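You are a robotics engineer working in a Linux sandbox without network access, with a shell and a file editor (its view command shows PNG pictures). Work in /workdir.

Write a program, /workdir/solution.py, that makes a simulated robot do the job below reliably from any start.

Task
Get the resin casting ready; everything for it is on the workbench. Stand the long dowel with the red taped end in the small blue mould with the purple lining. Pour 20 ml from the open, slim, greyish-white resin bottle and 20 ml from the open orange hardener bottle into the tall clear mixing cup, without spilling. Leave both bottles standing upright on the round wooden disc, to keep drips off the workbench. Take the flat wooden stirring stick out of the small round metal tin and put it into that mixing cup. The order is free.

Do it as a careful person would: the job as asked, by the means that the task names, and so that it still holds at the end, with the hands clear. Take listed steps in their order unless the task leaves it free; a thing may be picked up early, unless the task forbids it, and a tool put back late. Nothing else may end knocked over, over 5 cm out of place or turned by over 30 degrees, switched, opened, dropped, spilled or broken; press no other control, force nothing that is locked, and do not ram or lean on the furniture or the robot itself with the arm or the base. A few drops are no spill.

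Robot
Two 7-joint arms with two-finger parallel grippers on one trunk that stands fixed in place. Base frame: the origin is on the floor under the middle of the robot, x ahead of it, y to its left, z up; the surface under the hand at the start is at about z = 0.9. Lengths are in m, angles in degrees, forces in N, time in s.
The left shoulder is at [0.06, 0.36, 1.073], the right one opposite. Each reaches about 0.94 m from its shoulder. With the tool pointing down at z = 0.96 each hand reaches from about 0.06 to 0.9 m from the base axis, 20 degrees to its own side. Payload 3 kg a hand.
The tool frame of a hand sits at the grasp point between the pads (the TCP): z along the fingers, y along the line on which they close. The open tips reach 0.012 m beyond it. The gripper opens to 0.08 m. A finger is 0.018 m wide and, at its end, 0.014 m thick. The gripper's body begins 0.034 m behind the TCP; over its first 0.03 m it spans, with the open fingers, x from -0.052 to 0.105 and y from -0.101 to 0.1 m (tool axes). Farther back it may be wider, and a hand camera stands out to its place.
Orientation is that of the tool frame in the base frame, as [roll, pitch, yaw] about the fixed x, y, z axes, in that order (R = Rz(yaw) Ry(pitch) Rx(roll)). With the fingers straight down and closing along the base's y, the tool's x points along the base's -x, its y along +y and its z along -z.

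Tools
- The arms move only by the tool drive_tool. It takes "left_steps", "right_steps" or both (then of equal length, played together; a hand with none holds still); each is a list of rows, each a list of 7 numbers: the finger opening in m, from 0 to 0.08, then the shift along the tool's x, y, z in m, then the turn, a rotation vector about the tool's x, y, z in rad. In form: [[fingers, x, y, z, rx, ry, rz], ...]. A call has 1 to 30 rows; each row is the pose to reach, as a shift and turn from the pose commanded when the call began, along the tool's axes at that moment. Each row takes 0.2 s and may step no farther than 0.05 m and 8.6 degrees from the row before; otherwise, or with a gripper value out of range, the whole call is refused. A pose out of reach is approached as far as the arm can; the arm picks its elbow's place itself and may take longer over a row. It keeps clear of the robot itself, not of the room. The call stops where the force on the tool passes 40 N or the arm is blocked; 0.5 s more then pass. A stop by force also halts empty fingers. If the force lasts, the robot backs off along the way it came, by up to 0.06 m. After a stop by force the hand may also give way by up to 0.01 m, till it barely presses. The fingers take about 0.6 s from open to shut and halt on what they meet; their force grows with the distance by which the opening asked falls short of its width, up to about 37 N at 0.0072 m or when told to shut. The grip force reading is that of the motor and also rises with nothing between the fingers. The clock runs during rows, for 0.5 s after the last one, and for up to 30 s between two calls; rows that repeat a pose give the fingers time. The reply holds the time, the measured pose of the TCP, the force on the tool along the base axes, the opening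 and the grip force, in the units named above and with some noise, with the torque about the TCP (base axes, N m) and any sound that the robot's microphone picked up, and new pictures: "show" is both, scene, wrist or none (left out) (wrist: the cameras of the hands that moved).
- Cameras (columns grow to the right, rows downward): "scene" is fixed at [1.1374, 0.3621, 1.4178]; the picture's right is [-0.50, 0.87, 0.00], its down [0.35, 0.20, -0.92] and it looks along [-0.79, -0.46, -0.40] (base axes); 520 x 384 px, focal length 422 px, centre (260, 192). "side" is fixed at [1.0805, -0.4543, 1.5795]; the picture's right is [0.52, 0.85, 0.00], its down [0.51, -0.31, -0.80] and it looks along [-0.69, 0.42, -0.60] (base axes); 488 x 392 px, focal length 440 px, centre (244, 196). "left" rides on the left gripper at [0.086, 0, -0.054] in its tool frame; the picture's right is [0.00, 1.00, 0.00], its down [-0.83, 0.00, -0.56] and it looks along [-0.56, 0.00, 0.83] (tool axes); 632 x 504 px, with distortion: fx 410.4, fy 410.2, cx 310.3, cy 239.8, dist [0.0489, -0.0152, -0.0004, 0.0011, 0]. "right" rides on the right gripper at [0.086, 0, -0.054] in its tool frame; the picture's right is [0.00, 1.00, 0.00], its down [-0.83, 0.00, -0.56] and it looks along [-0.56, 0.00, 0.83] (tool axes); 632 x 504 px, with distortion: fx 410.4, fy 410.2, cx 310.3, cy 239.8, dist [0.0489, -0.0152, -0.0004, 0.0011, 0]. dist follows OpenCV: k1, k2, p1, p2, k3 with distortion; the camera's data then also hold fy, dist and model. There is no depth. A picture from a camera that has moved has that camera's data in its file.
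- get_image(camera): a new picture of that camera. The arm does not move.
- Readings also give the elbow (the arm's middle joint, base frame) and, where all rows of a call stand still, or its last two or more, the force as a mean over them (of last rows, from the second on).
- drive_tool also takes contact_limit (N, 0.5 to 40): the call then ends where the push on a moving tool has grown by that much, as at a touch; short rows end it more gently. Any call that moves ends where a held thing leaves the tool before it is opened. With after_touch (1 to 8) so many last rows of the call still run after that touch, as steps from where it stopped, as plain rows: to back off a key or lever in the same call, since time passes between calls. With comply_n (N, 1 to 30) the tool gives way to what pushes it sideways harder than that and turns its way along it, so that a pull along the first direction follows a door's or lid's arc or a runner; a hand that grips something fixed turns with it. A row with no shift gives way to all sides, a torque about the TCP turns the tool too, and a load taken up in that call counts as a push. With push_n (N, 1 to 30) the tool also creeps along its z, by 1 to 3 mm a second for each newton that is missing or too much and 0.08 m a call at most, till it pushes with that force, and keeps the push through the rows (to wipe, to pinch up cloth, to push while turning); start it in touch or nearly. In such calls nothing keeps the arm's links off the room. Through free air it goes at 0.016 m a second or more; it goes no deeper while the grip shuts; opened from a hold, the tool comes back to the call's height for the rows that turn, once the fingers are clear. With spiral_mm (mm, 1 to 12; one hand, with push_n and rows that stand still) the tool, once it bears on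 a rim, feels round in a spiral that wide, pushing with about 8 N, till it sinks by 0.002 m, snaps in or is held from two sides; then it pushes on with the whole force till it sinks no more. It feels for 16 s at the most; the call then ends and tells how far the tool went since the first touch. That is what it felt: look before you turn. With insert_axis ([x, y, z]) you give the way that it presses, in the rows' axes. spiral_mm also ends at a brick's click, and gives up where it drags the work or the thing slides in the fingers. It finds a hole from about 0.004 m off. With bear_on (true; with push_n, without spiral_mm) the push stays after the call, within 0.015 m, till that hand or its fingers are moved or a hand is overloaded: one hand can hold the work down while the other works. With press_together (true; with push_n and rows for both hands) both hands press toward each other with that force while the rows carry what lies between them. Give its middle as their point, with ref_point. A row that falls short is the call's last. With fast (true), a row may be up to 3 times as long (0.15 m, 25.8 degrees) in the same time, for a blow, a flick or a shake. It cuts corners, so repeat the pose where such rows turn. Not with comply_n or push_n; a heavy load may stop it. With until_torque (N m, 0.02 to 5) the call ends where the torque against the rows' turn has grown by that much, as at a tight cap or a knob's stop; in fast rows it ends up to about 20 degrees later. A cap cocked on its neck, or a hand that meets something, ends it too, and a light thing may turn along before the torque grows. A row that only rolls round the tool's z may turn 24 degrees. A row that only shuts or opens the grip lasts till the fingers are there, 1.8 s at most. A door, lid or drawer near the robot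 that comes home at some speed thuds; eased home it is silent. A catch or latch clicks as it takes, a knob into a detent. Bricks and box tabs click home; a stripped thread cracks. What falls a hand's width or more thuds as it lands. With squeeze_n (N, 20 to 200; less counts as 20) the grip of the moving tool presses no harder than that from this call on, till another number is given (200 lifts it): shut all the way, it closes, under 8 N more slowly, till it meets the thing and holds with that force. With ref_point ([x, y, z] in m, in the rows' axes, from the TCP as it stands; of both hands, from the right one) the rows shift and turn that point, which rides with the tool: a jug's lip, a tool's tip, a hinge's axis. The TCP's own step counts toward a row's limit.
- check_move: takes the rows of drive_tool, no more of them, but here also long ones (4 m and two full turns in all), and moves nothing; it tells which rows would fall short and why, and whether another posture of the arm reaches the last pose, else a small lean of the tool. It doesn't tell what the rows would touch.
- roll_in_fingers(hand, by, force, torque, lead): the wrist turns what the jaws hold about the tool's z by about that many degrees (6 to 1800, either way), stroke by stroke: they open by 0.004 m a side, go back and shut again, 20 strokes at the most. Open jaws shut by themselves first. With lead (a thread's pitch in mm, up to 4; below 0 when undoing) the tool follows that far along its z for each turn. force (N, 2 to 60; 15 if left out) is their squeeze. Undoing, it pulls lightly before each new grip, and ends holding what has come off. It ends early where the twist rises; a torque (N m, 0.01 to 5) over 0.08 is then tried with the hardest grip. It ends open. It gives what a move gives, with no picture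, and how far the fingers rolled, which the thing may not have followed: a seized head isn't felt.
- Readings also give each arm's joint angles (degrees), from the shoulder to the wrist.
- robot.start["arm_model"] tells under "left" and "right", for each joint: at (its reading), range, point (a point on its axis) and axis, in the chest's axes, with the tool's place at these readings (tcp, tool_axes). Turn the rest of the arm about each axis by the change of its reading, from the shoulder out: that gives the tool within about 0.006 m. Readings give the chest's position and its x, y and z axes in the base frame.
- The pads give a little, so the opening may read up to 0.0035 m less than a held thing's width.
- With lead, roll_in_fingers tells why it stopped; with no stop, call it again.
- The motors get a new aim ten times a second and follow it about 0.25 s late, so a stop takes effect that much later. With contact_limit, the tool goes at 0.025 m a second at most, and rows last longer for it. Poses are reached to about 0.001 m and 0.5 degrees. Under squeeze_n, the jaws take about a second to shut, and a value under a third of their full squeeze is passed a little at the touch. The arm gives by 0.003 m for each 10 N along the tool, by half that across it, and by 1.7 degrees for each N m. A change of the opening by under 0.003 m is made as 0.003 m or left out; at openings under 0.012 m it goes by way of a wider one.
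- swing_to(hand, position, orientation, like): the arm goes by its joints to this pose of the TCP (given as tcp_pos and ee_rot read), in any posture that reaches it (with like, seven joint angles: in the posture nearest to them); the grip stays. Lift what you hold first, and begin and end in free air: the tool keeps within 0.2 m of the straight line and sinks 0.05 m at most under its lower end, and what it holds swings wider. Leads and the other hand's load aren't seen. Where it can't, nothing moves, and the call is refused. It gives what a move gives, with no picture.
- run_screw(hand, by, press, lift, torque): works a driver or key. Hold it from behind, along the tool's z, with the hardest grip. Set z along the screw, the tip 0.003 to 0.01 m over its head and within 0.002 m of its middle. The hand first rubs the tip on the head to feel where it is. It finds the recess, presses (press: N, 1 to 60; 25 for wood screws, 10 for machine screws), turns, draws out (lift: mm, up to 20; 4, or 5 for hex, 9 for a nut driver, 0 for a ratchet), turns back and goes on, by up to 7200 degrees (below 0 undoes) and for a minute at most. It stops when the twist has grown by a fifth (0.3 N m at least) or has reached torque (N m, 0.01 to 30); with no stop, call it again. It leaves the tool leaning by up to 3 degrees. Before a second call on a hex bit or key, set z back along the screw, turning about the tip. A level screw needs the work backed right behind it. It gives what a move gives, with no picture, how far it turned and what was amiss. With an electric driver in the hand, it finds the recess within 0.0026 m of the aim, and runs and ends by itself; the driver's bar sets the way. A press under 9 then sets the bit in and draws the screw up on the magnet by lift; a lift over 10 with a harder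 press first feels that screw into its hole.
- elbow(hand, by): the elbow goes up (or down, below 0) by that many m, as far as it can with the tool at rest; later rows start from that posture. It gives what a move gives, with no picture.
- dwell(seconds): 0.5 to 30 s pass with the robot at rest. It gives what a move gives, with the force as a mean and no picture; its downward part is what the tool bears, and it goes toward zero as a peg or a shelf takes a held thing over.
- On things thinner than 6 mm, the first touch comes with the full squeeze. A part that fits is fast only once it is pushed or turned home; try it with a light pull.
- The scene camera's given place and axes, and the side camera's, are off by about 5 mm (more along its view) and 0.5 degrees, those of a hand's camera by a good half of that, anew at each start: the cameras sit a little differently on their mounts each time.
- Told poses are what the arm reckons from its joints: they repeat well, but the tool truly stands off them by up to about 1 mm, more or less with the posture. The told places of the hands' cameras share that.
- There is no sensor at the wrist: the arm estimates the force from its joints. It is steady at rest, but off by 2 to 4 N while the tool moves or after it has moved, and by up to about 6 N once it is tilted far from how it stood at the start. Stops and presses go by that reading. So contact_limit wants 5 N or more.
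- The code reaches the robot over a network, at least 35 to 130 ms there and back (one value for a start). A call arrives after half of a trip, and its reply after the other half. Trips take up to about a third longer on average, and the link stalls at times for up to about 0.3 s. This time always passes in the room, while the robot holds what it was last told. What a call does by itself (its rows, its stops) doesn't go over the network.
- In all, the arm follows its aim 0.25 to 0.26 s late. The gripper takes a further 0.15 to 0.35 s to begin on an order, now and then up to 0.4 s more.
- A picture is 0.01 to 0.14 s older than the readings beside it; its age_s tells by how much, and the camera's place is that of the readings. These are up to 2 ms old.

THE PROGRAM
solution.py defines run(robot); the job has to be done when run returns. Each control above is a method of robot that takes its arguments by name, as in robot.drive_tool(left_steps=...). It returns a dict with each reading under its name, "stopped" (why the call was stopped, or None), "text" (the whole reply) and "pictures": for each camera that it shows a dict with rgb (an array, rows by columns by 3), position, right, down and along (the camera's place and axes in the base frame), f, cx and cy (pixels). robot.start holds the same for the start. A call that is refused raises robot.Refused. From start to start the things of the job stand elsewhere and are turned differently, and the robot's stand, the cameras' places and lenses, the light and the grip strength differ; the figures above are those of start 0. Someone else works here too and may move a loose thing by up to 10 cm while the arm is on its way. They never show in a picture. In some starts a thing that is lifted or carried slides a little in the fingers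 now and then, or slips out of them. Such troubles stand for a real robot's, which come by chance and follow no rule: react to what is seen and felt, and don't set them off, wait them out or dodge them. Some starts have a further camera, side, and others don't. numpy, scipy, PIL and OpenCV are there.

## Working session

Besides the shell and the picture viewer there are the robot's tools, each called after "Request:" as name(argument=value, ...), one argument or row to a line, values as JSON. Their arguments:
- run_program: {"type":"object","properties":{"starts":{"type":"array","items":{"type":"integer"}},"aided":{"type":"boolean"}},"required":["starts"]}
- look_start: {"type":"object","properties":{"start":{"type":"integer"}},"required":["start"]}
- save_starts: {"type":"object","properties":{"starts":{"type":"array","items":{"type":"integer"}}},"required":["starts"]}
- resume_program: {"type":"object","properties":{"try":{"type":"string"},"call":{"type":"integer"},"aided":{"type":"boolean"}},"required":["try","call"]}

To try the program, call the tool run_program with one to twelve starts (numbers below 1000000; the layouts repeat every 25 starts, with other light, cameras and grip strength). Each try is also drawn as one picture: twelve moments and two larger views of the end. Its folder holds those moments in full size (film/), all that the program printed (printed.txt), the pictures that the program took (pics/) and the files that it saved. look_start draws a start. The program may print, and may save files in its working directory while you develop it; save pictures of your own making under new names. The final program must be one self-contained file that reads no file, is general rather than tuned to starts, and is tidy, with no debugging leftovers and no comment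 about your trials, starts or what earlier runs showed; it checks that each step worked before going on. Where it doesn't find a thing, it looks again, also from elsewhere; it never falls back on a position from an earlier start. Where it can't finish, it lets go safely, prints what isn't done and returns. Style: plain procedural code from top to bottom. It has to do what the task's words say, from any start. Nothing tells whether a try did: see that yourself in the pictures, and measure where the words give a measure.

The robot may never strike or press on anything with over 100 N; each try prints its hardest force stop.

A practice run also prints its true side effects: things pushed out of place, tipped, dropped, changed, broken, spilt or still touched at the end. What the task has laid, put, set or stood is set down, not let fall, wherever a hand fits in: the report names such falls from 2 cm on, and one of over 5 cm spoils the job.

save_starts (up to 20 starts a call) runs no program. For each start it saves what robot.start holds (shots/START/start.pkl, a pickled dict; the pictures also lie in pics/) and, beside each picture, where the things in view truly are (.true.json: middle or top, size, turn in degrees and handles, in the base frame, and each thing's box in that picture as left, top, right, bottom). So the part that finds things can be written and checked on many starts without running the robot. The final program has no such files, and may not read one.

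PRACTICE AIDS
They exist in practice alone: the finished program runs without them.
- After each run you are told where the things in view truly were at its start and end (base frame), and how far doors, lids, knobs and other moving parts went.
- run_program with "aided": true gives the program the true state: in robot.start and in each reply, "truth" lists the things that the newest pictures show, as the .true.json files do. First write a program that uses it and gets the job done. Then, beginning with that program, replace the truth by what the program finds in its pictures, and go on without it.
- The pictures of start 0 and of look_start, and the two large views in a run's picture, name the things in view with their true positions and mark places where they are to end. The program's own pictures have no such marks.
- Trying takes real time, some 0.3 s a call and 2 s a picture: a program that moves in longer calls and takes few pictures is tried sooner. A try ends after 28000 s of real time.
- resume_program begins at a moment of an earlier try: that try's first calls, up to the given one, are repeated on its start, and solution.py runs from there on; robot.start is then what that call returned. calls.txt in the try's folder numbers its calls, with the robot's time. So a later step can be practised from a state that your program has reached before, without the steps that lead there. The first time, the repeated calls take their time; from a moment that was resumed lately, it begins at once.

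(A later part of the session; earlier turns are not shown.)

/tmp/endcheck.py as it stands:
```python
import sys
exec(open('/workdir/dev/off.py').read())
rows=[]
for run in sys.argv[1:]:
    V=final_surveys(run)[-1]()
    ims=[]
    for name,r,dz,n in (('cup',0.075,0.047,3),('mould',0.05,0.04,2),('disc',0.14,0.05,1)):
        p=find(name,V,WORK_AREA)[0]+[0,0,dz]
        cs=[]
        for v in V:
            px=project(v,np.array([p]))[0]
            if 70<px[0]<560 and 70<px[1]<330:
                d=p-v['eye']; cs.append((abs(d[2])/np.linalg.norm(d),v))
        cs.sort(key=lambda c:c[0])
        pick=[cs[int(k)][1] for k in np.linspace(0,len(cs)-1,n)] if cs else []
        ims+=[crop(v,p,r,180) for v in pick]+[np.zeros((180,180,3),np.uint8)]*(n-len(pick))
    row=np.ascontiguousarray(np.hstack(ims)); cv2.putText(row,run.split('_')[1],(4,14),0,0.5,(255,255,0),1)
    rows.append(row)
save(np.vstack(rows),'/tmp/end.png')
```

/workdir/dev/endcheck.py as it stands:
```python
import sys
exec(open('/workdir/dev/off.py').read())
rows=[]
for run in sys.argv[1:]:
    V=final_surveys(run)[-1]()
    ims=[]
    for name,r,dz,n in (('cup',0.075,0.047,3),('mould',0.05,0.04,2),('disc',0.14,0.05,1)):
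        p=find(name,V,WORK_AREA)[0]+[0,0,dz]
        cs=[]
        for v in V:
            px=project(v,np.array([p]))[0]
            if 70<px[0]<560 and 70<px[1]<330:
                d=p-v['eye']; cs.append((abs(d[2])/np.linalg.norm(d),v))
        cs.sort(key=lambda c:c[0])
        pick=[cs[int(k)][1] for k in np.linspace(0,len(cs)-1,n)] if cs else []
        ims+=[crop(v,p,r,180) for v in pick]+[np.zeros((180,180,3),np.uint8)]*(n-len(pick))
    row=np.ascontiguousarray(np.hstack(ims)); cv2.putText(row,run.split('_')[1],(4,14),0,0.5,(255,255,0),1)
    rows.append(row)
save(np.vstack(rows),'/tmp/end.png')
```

View /tmp/m.png

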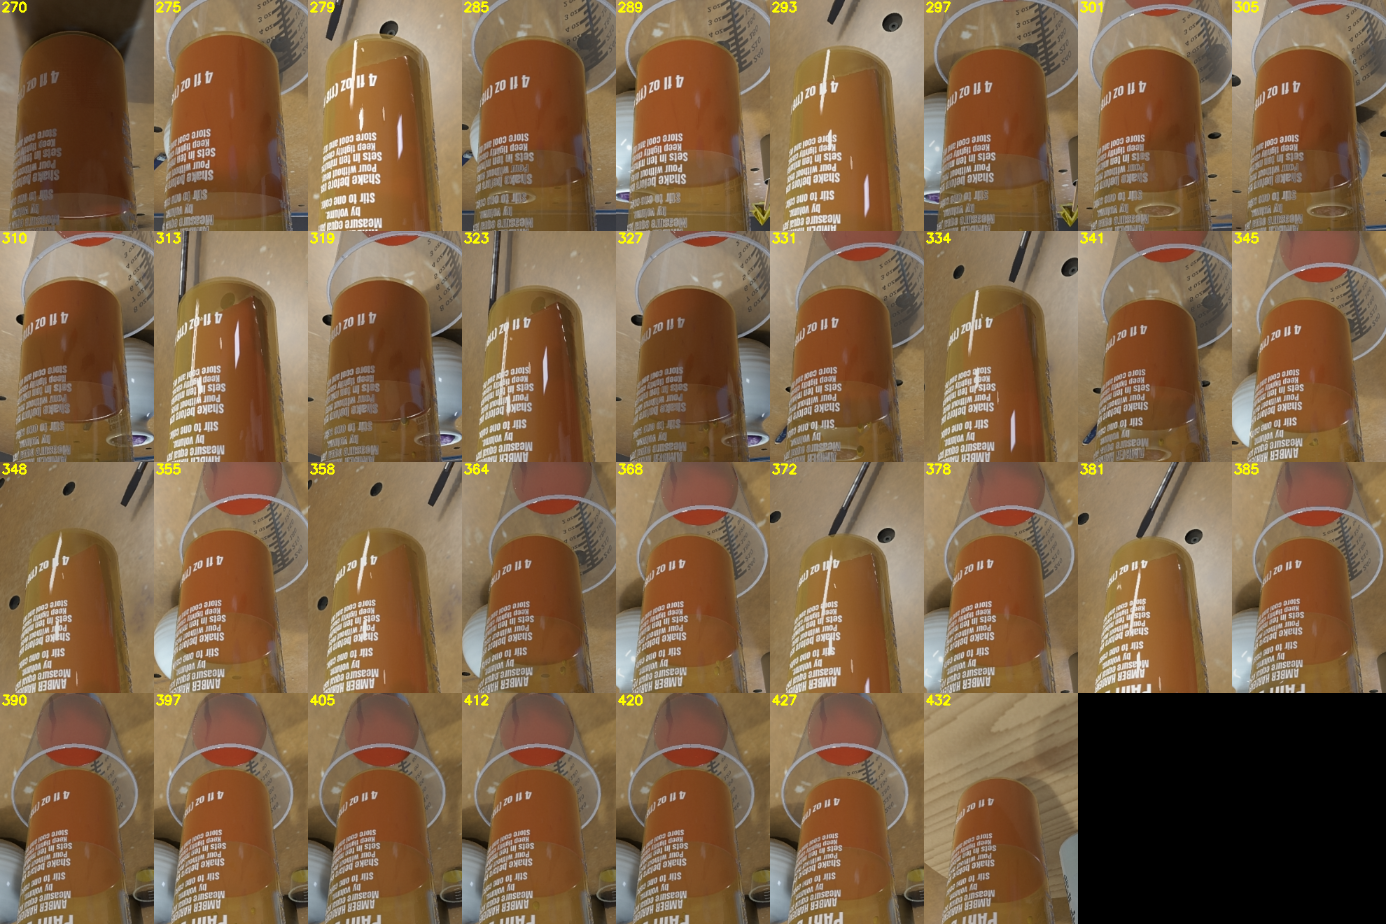

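Request:
run_program(
  starts=[4100,4201,4307,4410,4514,4617,4722,4823],
)

```text
start 4100: the program ran to its end; ended at 889 s after 582 calls; force stops 0; side effects: none; picture: runs/032_start4100/film.png
truly, at the start (base frame, m): taped dowel middle [0.362, 0.282, 0.903], turned -7.0 degrees; silicone mould middle [0.397, 0.104, 0.931], turned 90.0 degrees; resin bottle middle [0.436, -0.185, 0.96], turned 2.0 degrees; mixing cup middle [0.623, -0.085, 0.947], turned 90.0 degrees; round table top middle [0.4, -0.337, 0.909], turned -4.0 degrees; hardener bottle middle [0.629, -0.399, 0.96], turned -150.0 degrees; stirring stick middle [0.571, 0.231, 0.954], turned 85.0 degrees; stick tin middle [0.56, 0.22, 0.934], turned 90.0 degrees; measuring cup middle [0.568, 0.132, 0.916], turned -120.0 degrees; putty plug middle [0.77, 0.145, 1.007], turned 90.0 degrees; resin box lid middle [0.424, 0.379, 1.042], turned to 36.5 degrees (shut 0.0, open 170.0); measuring cup middle [0.574, 0.064, 0.916], turned 110.0 degrees; bottle cap middle [0.7, -0.3, 0.908], turned 90.0 degrees; crumpled cling film middle [0.398, 0.099, 0.918]; plywood offcut middle [0.414, 0.141, 0.906], turned 94.0 degrees; putty scrap middle [0.636, -0.194, 0.901], turned 62.0 degrees
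truly, at the end (base frame, m): taped dowel middle [0.344, 0.136, 1.011], turned -29.0 degrees; silicone mould middle [0.402, 0.104, 0.931], turned 91.0 degrees; resin bottle middle [0.354, -0.326, 0.978], turned 77.0 degrees; mixing cup middle [0.623, -0.085, 0.947], turned 90.0 degrees; round table top middle [0.4, -0.337, 0.909], turned -4.0 degrees; hardener bottle middle [0.447, -0.324, 0.978], turned 72.0 degrees; stirring stick middle [0.636, -0.09, 0.958], turned -23.0 degrees; resin box lid middle [0.424, 0.379, 1.042], turned to 36.5 degrees (shut 0.0, open 170.0); sheathing tape middle [0.43, -0.6, 0.93], turned 90.0 degrees; resin box middle [0.423, 0.38, 0.963], turned 60.0 degrees; tape scrap middle [0.355, 0.621, 0.911], turned 26.0 degrees; paint stand middle [0.409, 0.636, 0.925], turned 24.0 degrees; paint stand middle [0.259, 0.688, 0.925], turned 82.0 degrees
truly, parts that move: resin box lid turns from 0 (shut) to 170 (open) degrees: 36.5 at the start, 36.5 to 36.5 on the way, 36.5 at the end
Setback in pouring 20 ml of hardener and standing its bottle on the disc: the right arm stopped: stopped in row 4 (right hand): the held thing left the tool; the commanded pose is now the measured one
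Poured 19.6 ml of resin.
Poured 19.4 ml of hardener.

start 4201: the program ran to its end; ended at 841 s after 553 calls; force stops 0; side effects: none; picture: runs/032_start4201/film.png
truly, at the start (base frame, m): taped dowel middle [0.412, 0.332, 0.903], turned -7.0 degrees; silicone mould middle [0.448, 0.153, 0.931], turned 90.0 degrees; resin bottle middle [0.48, -0.1, 0.96], turned 90.0 degrees; mixing cup middle [0.609, -0.012, 0.947], turned 63.0 degrees; round table top middle [0.413, -0.275, 0.909], turned 105.0 degrees; hardener bottle middle [0.802, -0.121, 0.96], turned 33.0 degrees; stirring stick middle [0.621, 0.281, 0.954], turned 85.0 degrees; resin box lid middle [0.474, 0.429, 1.042], turned to 36.5 degrees (shut 0.0, open 170.0); resin box middle [0.473, 0.429, 0.963], turned 60.0 degrees; stick tin middle [0.61, 0.27, 0.934], turned 90.0 degrees; putty plug middle [0.82, 0.195, 1.007], turned 90.0 degrees; measuring cup middle [0.619, 0.182, 0.916], turned -120.0 degrees; putty scrap middle [0.686, -0.144, 0.901], turned 62.0 degrees; bottle cap middle [0.75, -0.25, 0.908], turned 90.0 degrees; plywood offcut middle [0.465, 0.191, 0.906], turned 94.0 degrees; bottle cap middle [0.75, -0.32, 0.908], turned 90.0 degrees
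truly, at the end (base frame, m): taped dowel middle [0.392, 0.187, 1.011], turned -30.0 degrees; silicone mould middle [0.449, 0.153, 0.931], turned 90.0 degrees; resin bottle middle [0.368, -0.262, 0.978], turned 150.0 degrees; mixing cup middle [0.609, -0.012, 0.947], turned 63.0 degrees; round table top middle [0.413, -0.275, 0.909], turned 105.0 degrees; hardener bottle middle [0.457, -0.251, 0.978], turned 109.0 degrees; stirring stick middle [0.598, -0.014, 0.957], turned -169.0 degrees; resin box lid middle [0.474, 0.429, 1.042], turned to 36.5 degrees (shut 0.0, open 170.0); resin box middle [0.473, 0.429, 0.963], turned 60.0 degrees; sheathing tape middle [0.48, -0.55, 0.93], turned 90.0 degrees; tape measure middle [0.38, -0.73, 0.933], turned 110.0 degrees; tape scrap middle [0.405, 0.671, 0.911], turned 26.0 degrees; paint stand middle [0.459, 0.686, 0.925], turned 24.0 degrees
truly, parts that move: resin box lid turns from 0 (shut) to 170 (open) degrees: 36.5 at the start, 36.5 to 36.5 on the way, 36.5 at the end
Setback in pouring 20 ml of resin and standing its bottle on the disc: the resin bottle is no longer where it was
Poured 20.1 ml of resin.
Poured 19.4 ml of hardener.

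start 4307: the program ran to its end; ended at 843 s after 520 calls; force stops 0; side effects: none; picture: runs/032_start4307/film.png
truly, at the start (base frame, m): taped dowel middle [0.362, 0.282, 0.903], turned -7.0 degrees; silicone mould middle [0.397, 0.104, 0.931], turned 90.0 degrees; resin bottle middle [0.491, -0.124, 0.96], turned -95.0 degrees; mixing cup middle [0.69, -0.022, 0.947], turned 29.0 degrees; round table top middle [0.355, -0.291, 0.909], turned -93.0 degrees; hardener bottle middle [0.694, -0.228, 0.96], turned -32.0 degrees; stirring stick middle [0.571, 0.231, 0.954], turned 85.0 degrees; resin box lid middle [0.424, 0.379, 1.042], turned to 36.5 degrees (shut 0.0, open 170.0); putty plug middle [0.77, 0.145, 1.007], turned 90.0 degrees; stick tin middle [0.56, 0.22, 0.934], turned 90.0 degrees; bottle cap middle [0.7, -0.3, 0.908], turned 90.0 degrees; vase middle [0.77, 0.145, 0.96], turned 90.0 degrees; resin box middle [0.423, 0.38, 0.963], turned 60.0 degrees; putty scrap middle [0.636, -0.194, 0.901], turned 62.0 degrees; bottle cap middle [0.7, -0.37, 0.908], turned 90.0 degrees; measuring cup middle [0.568, 0.132, 0.916], turned -120.0 degrees
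truly, at the end (base frame, m): taped dowel middle [0.335, 0.12, 1.011], turned -15.0 degrees; silicone mould middle [0.399, 0.103, 0.931], turned 91.0 degrees; resin bottle middle [0.308, -0.292, 0.978], turned -65.0 degrees; mixing cup middle [0.69, -0.022, 0.947], turned 29.0 degrees; round table top middle [0.355, -0.291, 0.909], turned -93.0 degrees; hardener bottle middle [0.391, -0.258, 0.978], turned 77.0 degrees; stirring stick middle [0.701, -0.029, 0.958], turned -32.0 degrees; resin box lid middle [0.424, 0.379, 1.042], turned to 36.5 degrees (shut 0.0, open 170.0); sheathing tape middle [0.43, -0.6, 0.93], turned 90.0 degrees; resin box middle [0.423, 0.38, 0.963], turned 60.0 degrees; tape scrap middle [0.355, 0.621, 0.911], turned 26.0 degrees; paint stand middle [0.409, 0.636, 0.925], turned 24.0 degrees
truly, parts that move: resin box lid turns from 0 (shut) to 170 (open) degrees: 36.5 at the start, 36.5 to 36.5 on the way, 36.5 at the end
Poured 20.9 ml of resin.
Poured 19.1 ml of hardener.

start 4410: the program ran to its end; ended at 960 s after 595 calls; force stops 0; side effects: none; picture: runs/032_start4410/film.png
truly, at the start (base frame, m): taped dowel middle [0.383, 0.31, 0.903], turned 2.0 degrees; silicone mould middle [0.397, 0.104, 0.931], turned 90.0 degrees; resin bottle middle [0.528, -0.356, 0.96], turned -69.0 degrees; mixing cup middle [0.513, -0.078, 0.947], turned 21.0 degrees; round table top middle [0.324, -0.397, 0.909], turned -86.0 degrees; hardener bottle middle [0.667, -0.018, 0.96], turned 160.0 degrees; stirring stick middle [0.571, 0.231, 0.954], turned 85.0 degrees; putty plug middle [0.77, 0.145, 1.007], turned 90.0 degrees; resin box lid middle [0.424, 0.379, 1.042], turned to 36.5 degrees (shut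 0.0, open 170.0); bottle cap middle [0.7, -0.37, 0.908], turned 90.0 degrees; stick tin middle [0.56, 0.22, 0.934], turned 90.0 degrees; bottle cap middle [0.7, -0.3, 0.908], turned 90.0 degrees; masking tape middle [0.65, -0.5, 0.917], turned 90.0 degrees; measuring cup middle [0.568, 0.132, 0.916], turned -120.0 degrees; measuring cup middle [0.574, 0.064, 0.916], turned 110.0 degrees; vase middle [0.77, 0.145, 0.96], turned 90.0 degrees
truly, at the end (base frame, m): taped dowel middle [0.333, 0.121, 1.011], turned -15.0 degrees; silicone mould middle [0.397, 0.104, 0.931], turned 90.0 degrees; resin bottle middle [0.276, -0.396, 0.978], turned -53.0 degrees; mixing cup middle [0.513, -0.078, 0.947], turned 21.0 degrees; round table top middle [0.324, -0.397, 0.909], turned -86.0 degrees; hardener bottle middle [0.372, -0.385, 0.978], turned -108.0 degrees; stirring stick middle [0.508, -0.077, 0.961], turned 49.0 degrees; resin box lid middle [0.424, 0.379, 1.042], turned to 36.5 degrees (shut 0.0, open 170.0); sheathing tape middle [0.43, -0.6, 0.93], turned 90.0 degrees; resin box middle [0.423, 0.38, 0.963], turned 60.0 degrees; tape scrap middle [0.355, 0.621, 0.911], turned 26.0 degrees; paint stand middle [0.409, 0.636, 0.925], turned 24.0 degrees; paint stand middle [0.259, 0.688, 0.925], turned 82.0 degrees
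truly, parts that move: resin box lid turns from 0 (shut) to 170 (open) degrees: 36.5 at the start, 36.5 to 36.5 on the way, 36.5 at the end
Setback in standing the dowel in the mould: the right arm did not swing: it found no way there; nothing moved
Poured 19.1 ml of resin.
Poured 19.1 ml of hardener.

start 4514: the program ran to its end; ended at 785 s after 498 calls; force stops 0; side effects: none; picture: runs/032_start4514/film.png
truly, at the start (base frame, m): taped dowel middle [0.443, 0.496, 0.903], turned -160.0 degrees; silicone mould middle [0.398, 0.103, 0.931], turned 90.0 degrees; resin bottle middle [0.53, -0.015, 0.96], turned 177.0 degrees; mixing cup middle [0.663, -0.102, 0.947], turned -64.0 degrees; round table top middle [0.362, -0.366, 0.909], turned -42.0 degrees; hardener bottle middle [0.682, 0.037, 0.96], turned 162.0 degrees; stirring stick middle [0.571, 0.231, 0.954], turned 85.0 degrees; resin box lid middle [0.424, 0.379, 1.042], turned to 36.5 degrees (shut 0.0, open 170.0); putty scrap middle [0.636, -0.194, 0.901], turned 62.0 degrees; bottle cap middle [0.7, -0.3, 0.908], turned 90.0 degrees; bottle cap middle [0.7, -0.37, 0.908], turned 90.0 degrees; resin box middle [0.423, 0.379, 0.963], turned 60.0 degrees; stick tin middle [0.56, 0.22, 0.934], turned 90.0 degrees; putty plug middle [0.771, 0.145, 1.007], turned 90.0 degrees; masking tape middle [0.65, -0.5, 0.917], turned 90.0 degrees; measuring cup middle [0.569, 0.132, 0.916], turned -120.0 degrees
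truly, at the end (base frame, m): taped dowel middle [0.341, 0.07, 1.011], turned 29.0 degrees; silicone mould middle [0.399, 0.104, 0.931], turned 91.0 degrees; resin bottle middle [0.323, -0.341, 0.978], turned -92.0 degrees; mixing cup middle [0.663, -0.102, 0.947], turned -64.0 degrees; round table top middle [0.362, -0.366, 0.909], turned -42.0 degrees; hardener bottle middle [0.404, -0.34, 0.978], turned -79.0 degrees; stirring stick middle [0.675, -0.106, 0.958], turned -24.0 degrees; resin box lid middle [0.424, 0.379, 1.042], turned to 36.5 degrees (shut 0.0, open 170.0); sheathing tape middle [0.43, -0.6, 0.93], turned 90.0 degrees; resin box middle [0.423, 0.379, 0.963], turned 60.0 degrees; tape scrap middle [0.355, 0.621, 0.911], turned 26.0 degrees; paint stand middle [0.409, 0.636, 0.925], turned 24.0 degrees; paint stand middle [0.259, 0.688, 0.925], turned 82.0 degrees
truly, parts that move: resin box lid turns from 0 (shut) to 170 (open) degrees: 36.5 at the start, 36.5 to 36.5 on the way, 36.5 at the end
Poured 19.4 ml of resin.
Poured 20.9 ml of hardener.

start 4617: the program ran to its end; ended at 780 s after 474 calls; force stops 0; side effects: none; picture: runs/032_start4617/film.png
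truly, at the start (base frame, m): taped dowel middle [0.326, 0.37, 0.903], turned 105.0 degrees; silicone mould middle [0.397, 0.104, 0.931], turned 90.0 degrees; resin bottle middle [0.461, -0.184, 0.96], turned 79.0 degrees; mixing cup middle [0.68, -0.014, 0.947], turned -180.0 degrees; round table top middle [0.393, -0.38, 0.909], turned 146.0 degrees; hardener bottle middle [0.596, -0.285, 0.96], turned -29.0 degrees; stirring stick middle [0.571, 0.231, 0.954], turned 85.0 degrees; resin box lid middle [0.424, 0.379, 1.042], turned to 36.5 degrees (shut 0.0, open 170.0); stick tin middle [0.56, 0.22, 0.934], turned 90.0 degrees; putty plug middle [0.77, 0.145, 1.007], turned 90.0 degrees; resin box middle [0.423, 0.38, 0.963], turned 60.0 degrees; measuring cup middle [0.568, 0.132, 0.916], turned -120.0 degrees; vase middle [0.77, 0.145, 0.96], turned 90.0 degrees; measuring cup middle [0.574, 0.064, 0.916], turned 110.0 degrees; plywood offcut middle [0.414, 0.141, 0.906], turned 94.0 degrees; crumpled cling film middle [0.398, 0.099, 0.918]
truly, at the end (base frame, m): taped dowel middle [0.342, 0.136, 1.011], turned -30.0 degrees; silicone mould middle [0.399, 0.103, 0.931], turned 91.0 degrees; resin bottle middle [0.353, -0.355, 0.978], turned 125.0 degrees; mixing cup middle [0.68, -0.014, 0.947], turned -180.0 degrees; round table top middle [0.393, -0.38, 0.909], turned 146.0 degrees; hardener bottle middle [0.44, -0.392, 0.978], turned 31.0 degrees; stirring stick middle [0.694, -0.017, 0.958], turned -16.0 degrees; resin box lid middle [0.424, 0.379, 1.042], turned to 36.5 degrees (shut 0.0, open 170.0); sheathing tape middle [0.43, -0.6, 0.93], turned 90.0 degrees; resin box middle [0.423, 0.38, 0.963], turned 60.0 degrees; tape scrap middle [0.355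, 0.621, 0.911], turned 26.0 degrees; paint stand middle [0.409, 0.636, 0.925], turned 24.0 degrees; paint stand middle [0.259, 0.688, 0.925], turned 82.0 degrees
truly, parts that move: resin box lid turns from 0 (shut) to 170 (open) degrees: 36.5 at the start, 36.5 to 36.5 on the way, 36.5 at the end
Poured 19.9 ml of resin.
Poured 21.4 ml of hardener.

start 4722: the program ran to its end; ended at 770 s after 479 calls; force stops 0; side effects: none; picture: runs/032_start4722/film.png
truly, at the start (base frame, m): taped dowel middle [0.412, 0.332, 0.903], turned -7.0 degrees; silicone mould middle [0.447, 0.154, 0.931], turned 90.0 degrees; resin bottle middle [0.553, 0.051, 0.96], turned 165.0 degrees; mixing cup middle [0.643, -0.02, 0.947], turned 168.0 degrees; round table top middle [0.401, -0.334, 0.909], turned 30.0 degrees; hardener bottle middle [0.798, 0.033, 0.96], turned 173.0 degrees; stirring stick middle [0.621, 0.281, 0.954], turned 85.0 degrees; resin box lid middle [0.474, 0.429, 1.042], turned to 36.5 degrees (shut 0.0, open 170.0); stick tin middle [0.61, 0.27, 0.934], turned 90.0 degrees; resin box middle [0.473, 0.43, 0.963], turned 60.0 degrees; measuring cup middle [0.618, 0.182, 0.916], turned -120.0 degrees; putty plug middle [0.82, 0.195, 1.007], turned 90.0 degrees; plywood offcut middle [0.464, 0.191, 0.906], turned 94.0 degrees; crumpled cling film middle [0.448, 0.149, 0.918]; measuring cup middle [0.624, 0.114, 0.916], turned 110.0 degrees; putty scrap middle [0.686, -0.144, 0.901], turned 62.0 degrees
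truly, at the end (base frame, m): taped dowel middle [0.392, 0.184, 1.012], turned -30.0 degrees; silicone mould middle [0.45, 0.154, 0.931], turned 90.0 degrees; resin bottle middle [0.353, -0.334, 0.978], turned -29.0 degrees; mixing cup middle [0.643, -0.02, 0.947], turned 168.0 degrees; round table top middle [0.401, -0.334, 0.909], turned 30.0 degrees; hardener bottle middle [0.447, -0.32, 0.978], turned -97.0 degrees; stirring stick middle [0.633, -0.027, 0.957], turned -153.0 degrees; resin box lid middle [0.474, 0.429, 1.042], turned to 36.5 degrees (shut 0.0, open 170.0); resin box middle [0.473, 0.43, 0.963], turned 60.0 degrees; sheathing tape middle [0.48, -0.55, 0.93], turned 90.0 degrees; tape scrap middle [0.405, 0.671, 0.911], turned 26.0 degrees; tape measure middle [0.381, -0.73, 0.933], turned 110.0 degrees; paint stand middle [0.459, 0.686, 0.925], turned 24.0 degrees
truly, parts that move: resin box lid turns from 0 (shut) to 170 (open) degrees: 36.5 at the start, 36.5 to 36.5 on the way, 36.5 at the end
Poured 19.9 ml of resin.
Poured 19.9 ml of hardener.

start 4823: the program ran to its end; ended at 795 s after 514 calls; force stops 0; side effects: none; picture: runs/032_start4823/film.png
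truly, at the start (base frame, m): taped dowel middle [0.538, 0.247, 0.903], turned -3.0 degrees; silicone mould middle [0.448, 0.053, 0.931], turned 90.0 degrees; resin bottle middle [0.371, -0.202, 0.96], turned 110.0 degrees; mixing cup middle [0.594, -0.119, 0.947], turned 18.0 degrees; round table top middle [0.428, -0.432, 0.909], turned -154.0 degrees; hardener bottle middle [0.701, -0.186, 0.96], turned 87.0 degrees; stirring stick middle [0.621, 0.181, 0.954], turned 85.0 degrees; resin box lid middle [0.474, 0.329, 1.042], turned to 36.5 degrees (shut 0.0, open 170.0); crumpled cling film middle [0.448, 0.048, 0.918]; plywood offcut middle [0.465, 0.091, 0.906], turned 94.0 degrees; stick tin middle [0.61, 0.17, 0.934], turned 90.0 degrees; measuring cup middle [0.619, 0.082, 0.916], turned -120.0 degrees; wood splint middle [0.393, -0.016, 0.902], turned 94.0 degrees; resin box middle [0.473, 0.329, 0.963], turned 60.0 degrees; measuring cup middle [0.625, 0.014, 0.916], turned 110.0 degrees; putty scrap middle [0.686, -0.244, 0.901], turned 62.0 degrees
truly, at the end (base frame, m): taped dowel middle [0.389, 0.02, 1.011], turned 30.0 degrees; silicone mould middle [0.447, 0.053, 0.931], turned 90.0 degrees; resin bottle middle [0.387, -0.408, 0.978], turned 106.0 degrees; mixing cup middle [0.594, -0.119, 0.947], turned 18.0 degrees; round table top middle [0.428, -0.432, 0.909], turned -154.0 degrees; hardener bottle middle [0.475, -0.431, 0.978], turned -146.0 degrees; stirring stick middle [0.605, -0.129, 0.959], turned -42.0 degrees; resin box lid middle [0.474, 0.329, 1.042], turned to 36.5 degrees (shut 0.0, open 170.0); tape scrap middle [0.405, 0.571, 0.911], turned 26.0 degrees; sheathing tape middle [0.48, -0.65, 0.93], turned 90.0 degrees;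 paint stand middle [0.309, 0.638, 0.925], turned 82.0 degrees; paint stand middle [0.459, 0.586, 0.925], turned 24.0 degrees; paint stand middle [0.428, 0.67, 0.924], turned 102.0 degrees; resin box middle [0.473, 0.329, 0.963], turned 60.0 degrees
truly, parts that move: resin box lid turns from 0 (shut) to 170 (open) degrees: 36.5 at the start, 36.5 to 36.5 on the way, 36.5 at the end
Poured 20.4 ml of resin.
Poured 20.4 ml of hardener.
```

```bash
cd /workdir; cmp solution.py dev/final_v7.py && echo same; python3 dev/endcheck.py $(cd runs; ls -d 032_*); ls -la /tmp/end.png
```

```text
same
-rw-r--r-- 1 agent agent 2360772 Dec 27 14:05 /tmp/end.png
```

View /tmp/end.png

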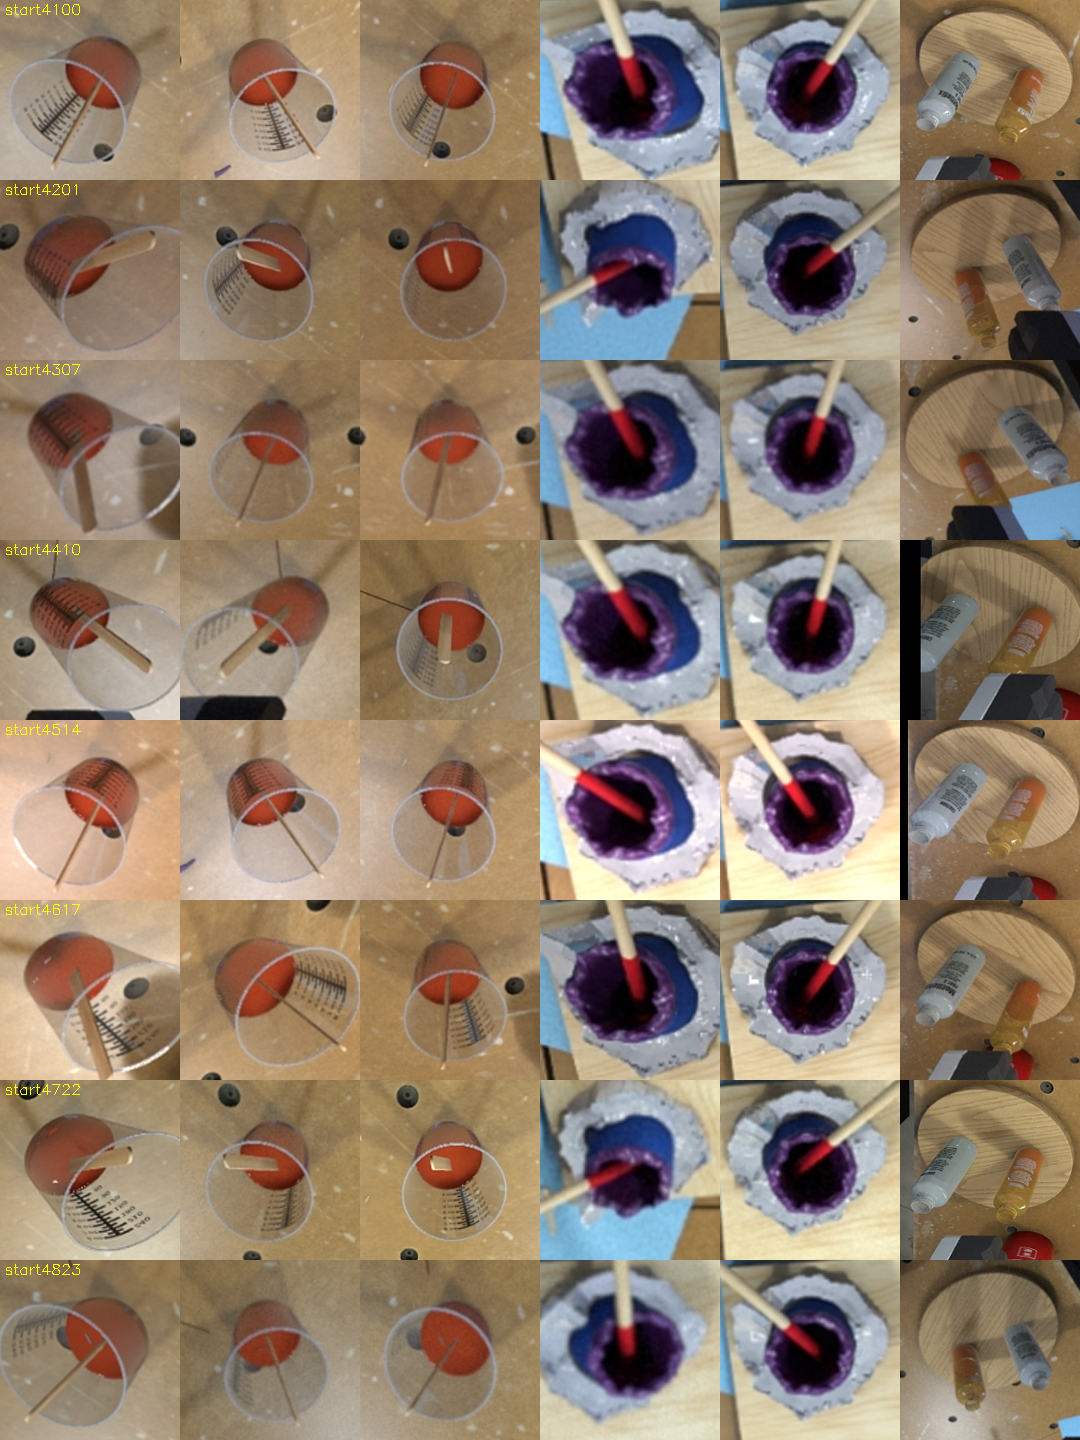

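View /workdir/runs/032_start4100/film.png

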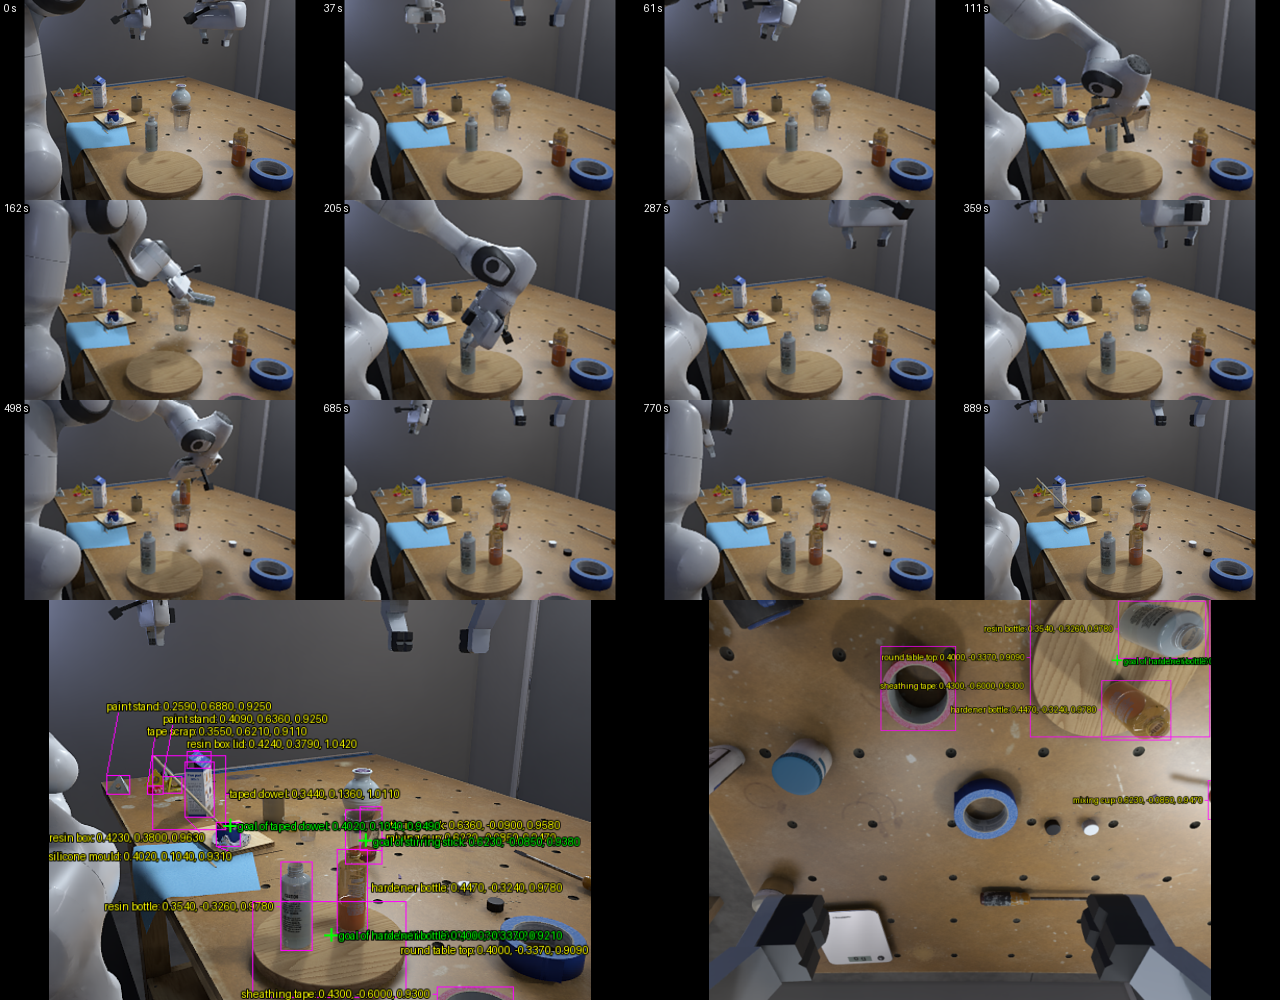

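```bash
cd /workdir; ls dev; sed -n 84,104p runs/032_start4201/calls.txt; ls runs/032_start4201/pics | grep right.png | tr '\n' ' '; cat dev/endcheck.py; cat dev/dips.py | head -30
```

```text
base.py
build.sh
cache_007_start3left.pkl
cache_007_start3right.pkl
cache_008_start10left.pkl
cache_008_start10right.pkl
cache_008_start11left.pkl
cache_008_start11right.pkl
cache_008_start13left.pkl
cache_008_start13right.pkl
cache_008_start14left.pkl
cache_008_start14right.pkl
cache_008_start1left.pkl
cache_008_start1right.pkl
cache_008_start4left.pkl
cache_008_start4right.pkl
cache_008_start5left.pkl
cache_008_start5right.pkl
cache_008_start6left.pkl
cache_008_start6right.pkl
cache_008_start8left.pkl
cache_008_start8right.pkl
cache_008_start9left.pkl
cache_008_start9right.pkl
cache_010_start2left.pkl
cache_010_start2right.pkl
cache_010_start7left.pkl
cache_010_start7right.pkl
cache_013_start50left.pkl
cache_013_start50right.pkl
cache_013_start58left.pkl
cache_013_start58right.pkl
cache_013_start60left.pkl
cache_013_start60right.pkl
cache_014_start53left.pkl
cache_014_start53right.pkl
cache_014_start55left.pkl
cache_014_start55right.pkl
cache_014_start57left.pkl
cache_014_start57right.pkl
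cache_014_start62left.pkl
cache_014_start62right.pkl
cache_017_start1002left.pkl
cache_017_start1002right.pkl
cache_017_start2009left.pkl
cache_017_start2009right.pkl
cache_017_start3014left.pkl
cache_017_start3014right.pkl
cache_017_start4001left.pkl
cache_017_start4001right.pkl
cache_017_start5004left.pkl
cache_017_start5004right.pkl
cache_017_start6006left.pkl
cache_017_start6006right.pkl
cache_017_start7011left.pkl
cache_017_start7011right.pkl
cache_017_start8013left.pkl
cache_017_start8013right.pkl
cache_018_start15left.pkl
cache_018_start15right.pkl
cache_018_start16left.pkl
cache_018_start16right.pkl
cache_018_start17left.pkl
cache_018_start17right.pkl
cache_018_start18left.pkl
cache_018_start18right.pkl
cache_018_start19left.pkl
cache_018_start19right.pkl
cache_025_start20left.pkl
cache_025_start20right.pkl
cache_025_start21left.pkl
cache_025_start21right.pkl
cache_025_start22left.pkl
cache_025_start22right.pkl
cache_025_start23left.pkl
cache_025_start23right.pkl
cache_025_start24left.pkl
cache_025_start24right.pkl
cache_026_start123left.pkl
cache_026_start123right.pkl
cache_026_start127left.pkl
cache_026_start127right.pkl
cache_026_start128left.pkl
cache_026_start128right.pkl
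cache_026_start130left.pkl
cache_026_start130right.pkl
cache_026_start134left.pkl
cache_026_start134right.pkl
cache_026_start138left.pkl
cache_026_start138right.pkl
cache_026_start140left.pkl
cache_026_start140right.pkl
cache_026_start142left.pkl
cache_026_start142right.pkl
cache_027_start100left.pkl
cache_027_start100right.pkl
cache_027_start207left.pkl
cache_027_start207right.pkl
cache_027_start308left.pkl
cache_027_start308right.pkl
cache_027_start410left.pkl
cache_027_start410right.pkl
cache_027_start512left.pkl
cache_027_start512right.pkl
cache_027_start619left.pkl
cache_027_start619right.pkl
cache_027_start722left.pkl
cache_027_start722right.pkl
cache_027_start804left.pkl
cache_027_start804right.pkl
cache_029_start1106left.pkl
cache_029_start1106right.pkl
cache_029_start1211left.pkl
cache_029_start1211right.pkl
cache_029_start1314left.pkl
cache_029_start1314right.pkl
cache_029_start1416left.pkl
cache_029_start1416right.pkl
cache_029_start1518left.pkl
cache_029_start1518right.pkl
cache_029_start1620left.pkl
cache_029_start1620right.pkl
cache_029_start1721left.pkl
cache_029_start1721right.pkl
cache_029_start901left.pkl
cache_029_start901right.pkl
cache_030_start1824left.pkl
cache_030_start1824right.pkl
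cache_030_start1919left.pkl
cache_030_start1919right.pkl
cache_030_start2109left.pkl
cache_030_start2109right.pkl
cache_030_start2203left.pkl
cache_030_start2203right.pkl
cache_030_start2315left.pkl
cache_030_start2315right.pkl
cache_030_start2423left.pkl
cache_030_start2423right.pkl
cache_030_start2505left.pkl
cache_030_start2505right.pkl
cache_030_start2602left.pkl
cache_030_start2602right.pkl
cache_031_start3019left.pkl
cache_031_start3019right.pkl
cache_031_start3115left.pkl
cache_031_start3115right.pkl
cache_031_start3209left.pkl
cache_031_start3209right.pkl
cache_031_start3303left.pkl
cache_031_start3303right.pkl
cache_031_start3413left.pkl
cache_031_start3413right.pkl
cache_031_start3518left.pkl
cache_031_start3518right.pkl
cache_031_start3611left.pkl
cache_031_start3611right.pkl
cache_031_start3721left.pkl
cache_031_start3721right.pkl
cache_032_start4100left.pkl
cache_032_start4100right.pkl
cache_032_start4201left.pkl
cache_032_start4201right.pkl
cache_032_start4307left.pkl
cache_032_start4307right.pkl
cache_032_start4410left.pkl
cache_032_start4410right.pkl
cache_032_start4514left.pkl
cache_032_start4514right.pkl
cache_032_start4617left.pkl
cache_032_start4617right.pkl
cache_032_start4722left.pkl
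cache_032_start4722right.pkl
cache_032_start4823left.pkl
cache_032_start4823right.pkl
clutter_1.pkl
clutter_10.pkl
clutter_11.pkl
clutter_13.pkl
clutter_14.pkl
clutter_2.pkl
clutter_3.pkl
clutter_4.pkl
clutter_5.pkl
clutter_6.pkl
clutter_7.pkl
clutter_8.pkl
clutter_9.pkl
counter
dips.py
dips2.py
e1.py
e2.py
e3.py
e4.py
e5.py
ed.py
endcheck.py
final_v1.py
final_v2.py
final_v3.py
final_v4.py
final_v5.py
final_v6.py
final_v7.py
hooks.py
log.sh
margins.py
mc_bottle.py
mc_dowel.py
off.py
plan_test.py
pours.py
stick_log.py
stick_opts.py
tile.py
vis.py
x1.py
x2.py
x3.py
x4.py
x5.py
x6.py
84 131.6 s drive_tool
85 132.6 s dwell
86 132.7 s get_image
87 134.6 s drive_tool
88 135.6 s dwell
89 135.7 s get_image
90 138.4 s drive_tool
91 139.5 s dwell
92 139.5 s get_image
93 142.1 s drive_tool
94 143.1 s dwell
95 143.1 s get_image
96 144.9 s drive_tool
97 145.9 s dwell
98 146.0 s get_image
99 147.7 s drive_tool
100 148.8 s dwell
101 148.8 s get_image
102 152.0 s drive_tool
103 153.0 s dwell
104 153.1 s get_image
000_right.png 046_right.png 050_right.png 053_right.png 057_right.png 060_right.png 064_right.png 067_right.png 071_right.png 075_right.png 078_right.png 085_right.png 088_right.png 133_right.png 136_right.png 139_right.png 143_right.png 146_right.png 149_right.png 153_right.png 156_right.png 159_right.png 163_right.png 169_right.png 172_right.png 176_right.png 182_right.png 185_right.png 192_right.png 196_right.png 203_right.png 206_right.png 213_right.png 217_right.png 273_right.png 276_right.png 279_right.png 282_right.png 285_right.png 288_right.png 292_right.png 295_right.png 298_right.png 301_right.png 307_right.png 310_right.png 314_right.png 319_right.png 323_right.png 329_right.png 332_right.png 339_right.png 342_right.png 349_right.png 353_right.png 398_right.png 401_right.png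 404_right.png 407_right.png 411_right.png 414_right.png 417_right.png 420_right.png 423_right.png 426_right.png 485_right.png 488_right.png 491_right.png 494_right.png 497_right.png 500_right.png 504_right.png 507_right.png 510_right.png 513_right.png 519_right.png 576_right.png 579_right.png 582_right.png 585_right.png 588_right.png 591_right.png 594_right.png 597_right.png 600_right.png 603_right.png import sys
exec(open('/workdir/dev/off.py').read())
rows=[]
for run in sys.argv[1:]:
    V=final_surveys(run)[-1]()
    ims=[]
    for name,r,dz,n in (('cup',0.075,0.047,3),('mould',0.05,0.04,2),('disc',0.14,0.05,1)):
        p=find(name,V,WORK_AREA)[0]+[0,0,dz]
        cs=[]
        for v in V:
            px=project(v,np.array([p]))[0]
            if 70<px[0]<560 and 70<px[1]<330:
                d=p-v['eye']; cs.append((abs(d[2])/np.linalg.norm(d),v))
        cs.sort(key=lambda c:c[0])
        pick=[cs[int(k)][1] for k in np.linspace(0,len(cs)-1,n)] if cs else []
        ims+=[crop(v,p,r,180) for v in pick]+[np.zeros((180,180,3),np.uint8)]*(n-len(pick))
    row=np.ascontiguousarray(np.hstack(ims)); cv2.putText(row,run.split('_')[1],(4,14),0,0.5,(255,255,0),1)
    rows.append(row)
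save(np.vstack(rows),'/tmp/end.png')
exec(open('/workdir/dev/off.py').read())
CAM=frame(CAMERA,np.array([[0,1,0],unit([-0.83,0,-0.56]),unit([-0.56,0,0.83])]).T)
st=start_of(0); p=st['pictures']['right']
T=frame(st['right_tcp_pos'],Rotation.from_euler('xyz',st['right_ee_rot'],degrees=True).as_matrix())
CAM=np.linalg.inv(T)@frame(p['position'],np.stack([p[k] for k in('right','down','along')],-1))
def tool_of(v): return frame(*v['told'])@np.linalg.inv(CAM)
if __name__=='__main__':
  out=[]
  for run in sys.argv[1:]:
    run='/workdir/runs/'+run
    V,M,B=first_survey(run,'right')
    fs=sorted(glob.glob(run+'/pics/*_right.png'),key=lambda f:int(os.path.basename(f).split('_')[0]))
    seqs=[[]]
    for f in fs:
        if '/000_' in f: continue
        j=json.load(open(f.replace('.png','.json')))
        if j['position'][2]>1.29:
            if seqs[-1]: seqs.append([])
        else: seqs[-1].append(f)
    for name,seq in zip(('resin','hardener'),seqs):
        line=[];goal=None
        for f in seq[3:]:
            v=make_view(loadpic(f),0.042,M); tint(v,B)
            bp=tool_of(v)@np.linalg.inv(BOTTLE_GRIP); tilt=np.degrees(np.arccos(min(1,bp[2,2])))
            if tilt>30: line.append(('t',tilt+4)); continue
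            if bp[2,3]<0.97: continue
            back=np.linalg.inv(bp); v['eye'],v['axes']=carried(back,v['eye']),back[:3,:3]@v['axes']
            l=read_level(SimpleNamespace(name=name,view=v),goal)
            if l is not None and goal is None: goal=l-DOSE
            line.append(('l',np.nan if l is None else 1000*l))
```

```bash
cd /workdir; python3 dev/dips2.py $(cd runs; ls -d 032_*)
```

```text
032_start4100 res 091(66.6) 097:66.6 [81.8°] 108:61.0 [84.3°] 119:53.2 [84.7°] 130:50.8 135:50.8
032_start4100 har 234(56.0)
032_start4100 har 318(55.4) 324:55.4 [85.4°] 333:48.8 SLID(1.5mm 0.3°) 338:48.6 [86.2°] 347:43.8 [86.9°] 357:42.0 [87.2°] 367:41.2 [87.6°] 376:40.0 381:40.4
032_start4201 res 176(68.4) 182:68.4 [81.2°] 192:61.2 [83.9°] 203:56.4 [83.9°] 213:52.4 217:52.4
032_start4201 har 314(50.8) 319:50.8 [86.6°] 329:43.0 [88.7°] 339:37.2 [88.4°] 349:35.2 353:35.6
032_start4307 res 091(62.6) 097:62.6 [83.3°] 108:56.6 [85.3°] 119:49.8 [86.0°] 130:48.4 [85.4°] 140:48.0 [85.7°] 151:46.0 156:46.0
032_start4307 har 254(60.2) 259:59.8 SLID(1.3mm 0.5°) 264:59.8 [82.7°] 273:53.4 [85.0°] 283:46.0 [85.8°] 293:44.8 [85.6°] 303:44.6 307:44.4
032_start4410 res 091(59.2) 097:59.2 111:59.2 [83.7°] 121:54.0 [86.7°] 132:47.0 [87.1°] 143:45.0 [87.2°] 153:44.6 [86.7°] 164:44.0 168:43.8
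032_start4410 har 266(61.8) 271:61.8 283:62.2 [83.2°] 293:58.4 [85.7°] 303:50.8 [86.0°] 312:47.4 [85.7°] 322:47.2 326:47.2
032_start4514 res 092(63.6) 098:63.6 [82.7°] 109:56.2 [84.9°] 120:50.0 [85.0°] 131:48.2 135:48.2
032_start4514 har 225(61.0) 231:60.8 [83.4°] 241:54.6 [85.6°] 251:47.4 [86.0°] 261:47.0 [86.3°] 270:46.6 [86.3°] 280:44.4 285:44.6
032_start4617 res 093(71.8) 099:71.8 [80.5°] 110:66.6 [82.6°] 121:59.0 [83.0°] 132:56.0 136:56.0
032_start4617 har 227(61.6) 233:61.8 [83.8°] 243:58.4 [85.8°] 253:48.0 [86.5°] 263:45.0 267:45.0
032_start4722 res 092(69.0) 099:69.0 [81.3°] 110:62.4 [83.7°] 121:56.6 [84.3°] 132:53.2 136:52.8
032_start4722 har 236(58.4) 241:58.2 [84.7°] 251:52.2 [86.9°] 261:44.2 [87.3°] 271:42.6 276:43.0
032_start4823 res 093(60.0) 099:60.0 SLID(0.6mm 0.2°) 104:60.0 [82.9°] 115:56.2 [85.4°] 126:46.4 [85.8°] 137:43.6 141:43.6
032_start4823 har 231(53.6) 237:53.2 [86.2°] 247:47.2 SLID(0.6mm 0.3°) 251:47.6 [86.8°] 261:44.2 SLID(1.4mm 0.5°) 265:43.8 [86.5°] 275:43.8 [87.1°] 285:42.2 [88.5°] 295:38.4 [88.5°] 304:37.0 309:37.8
```

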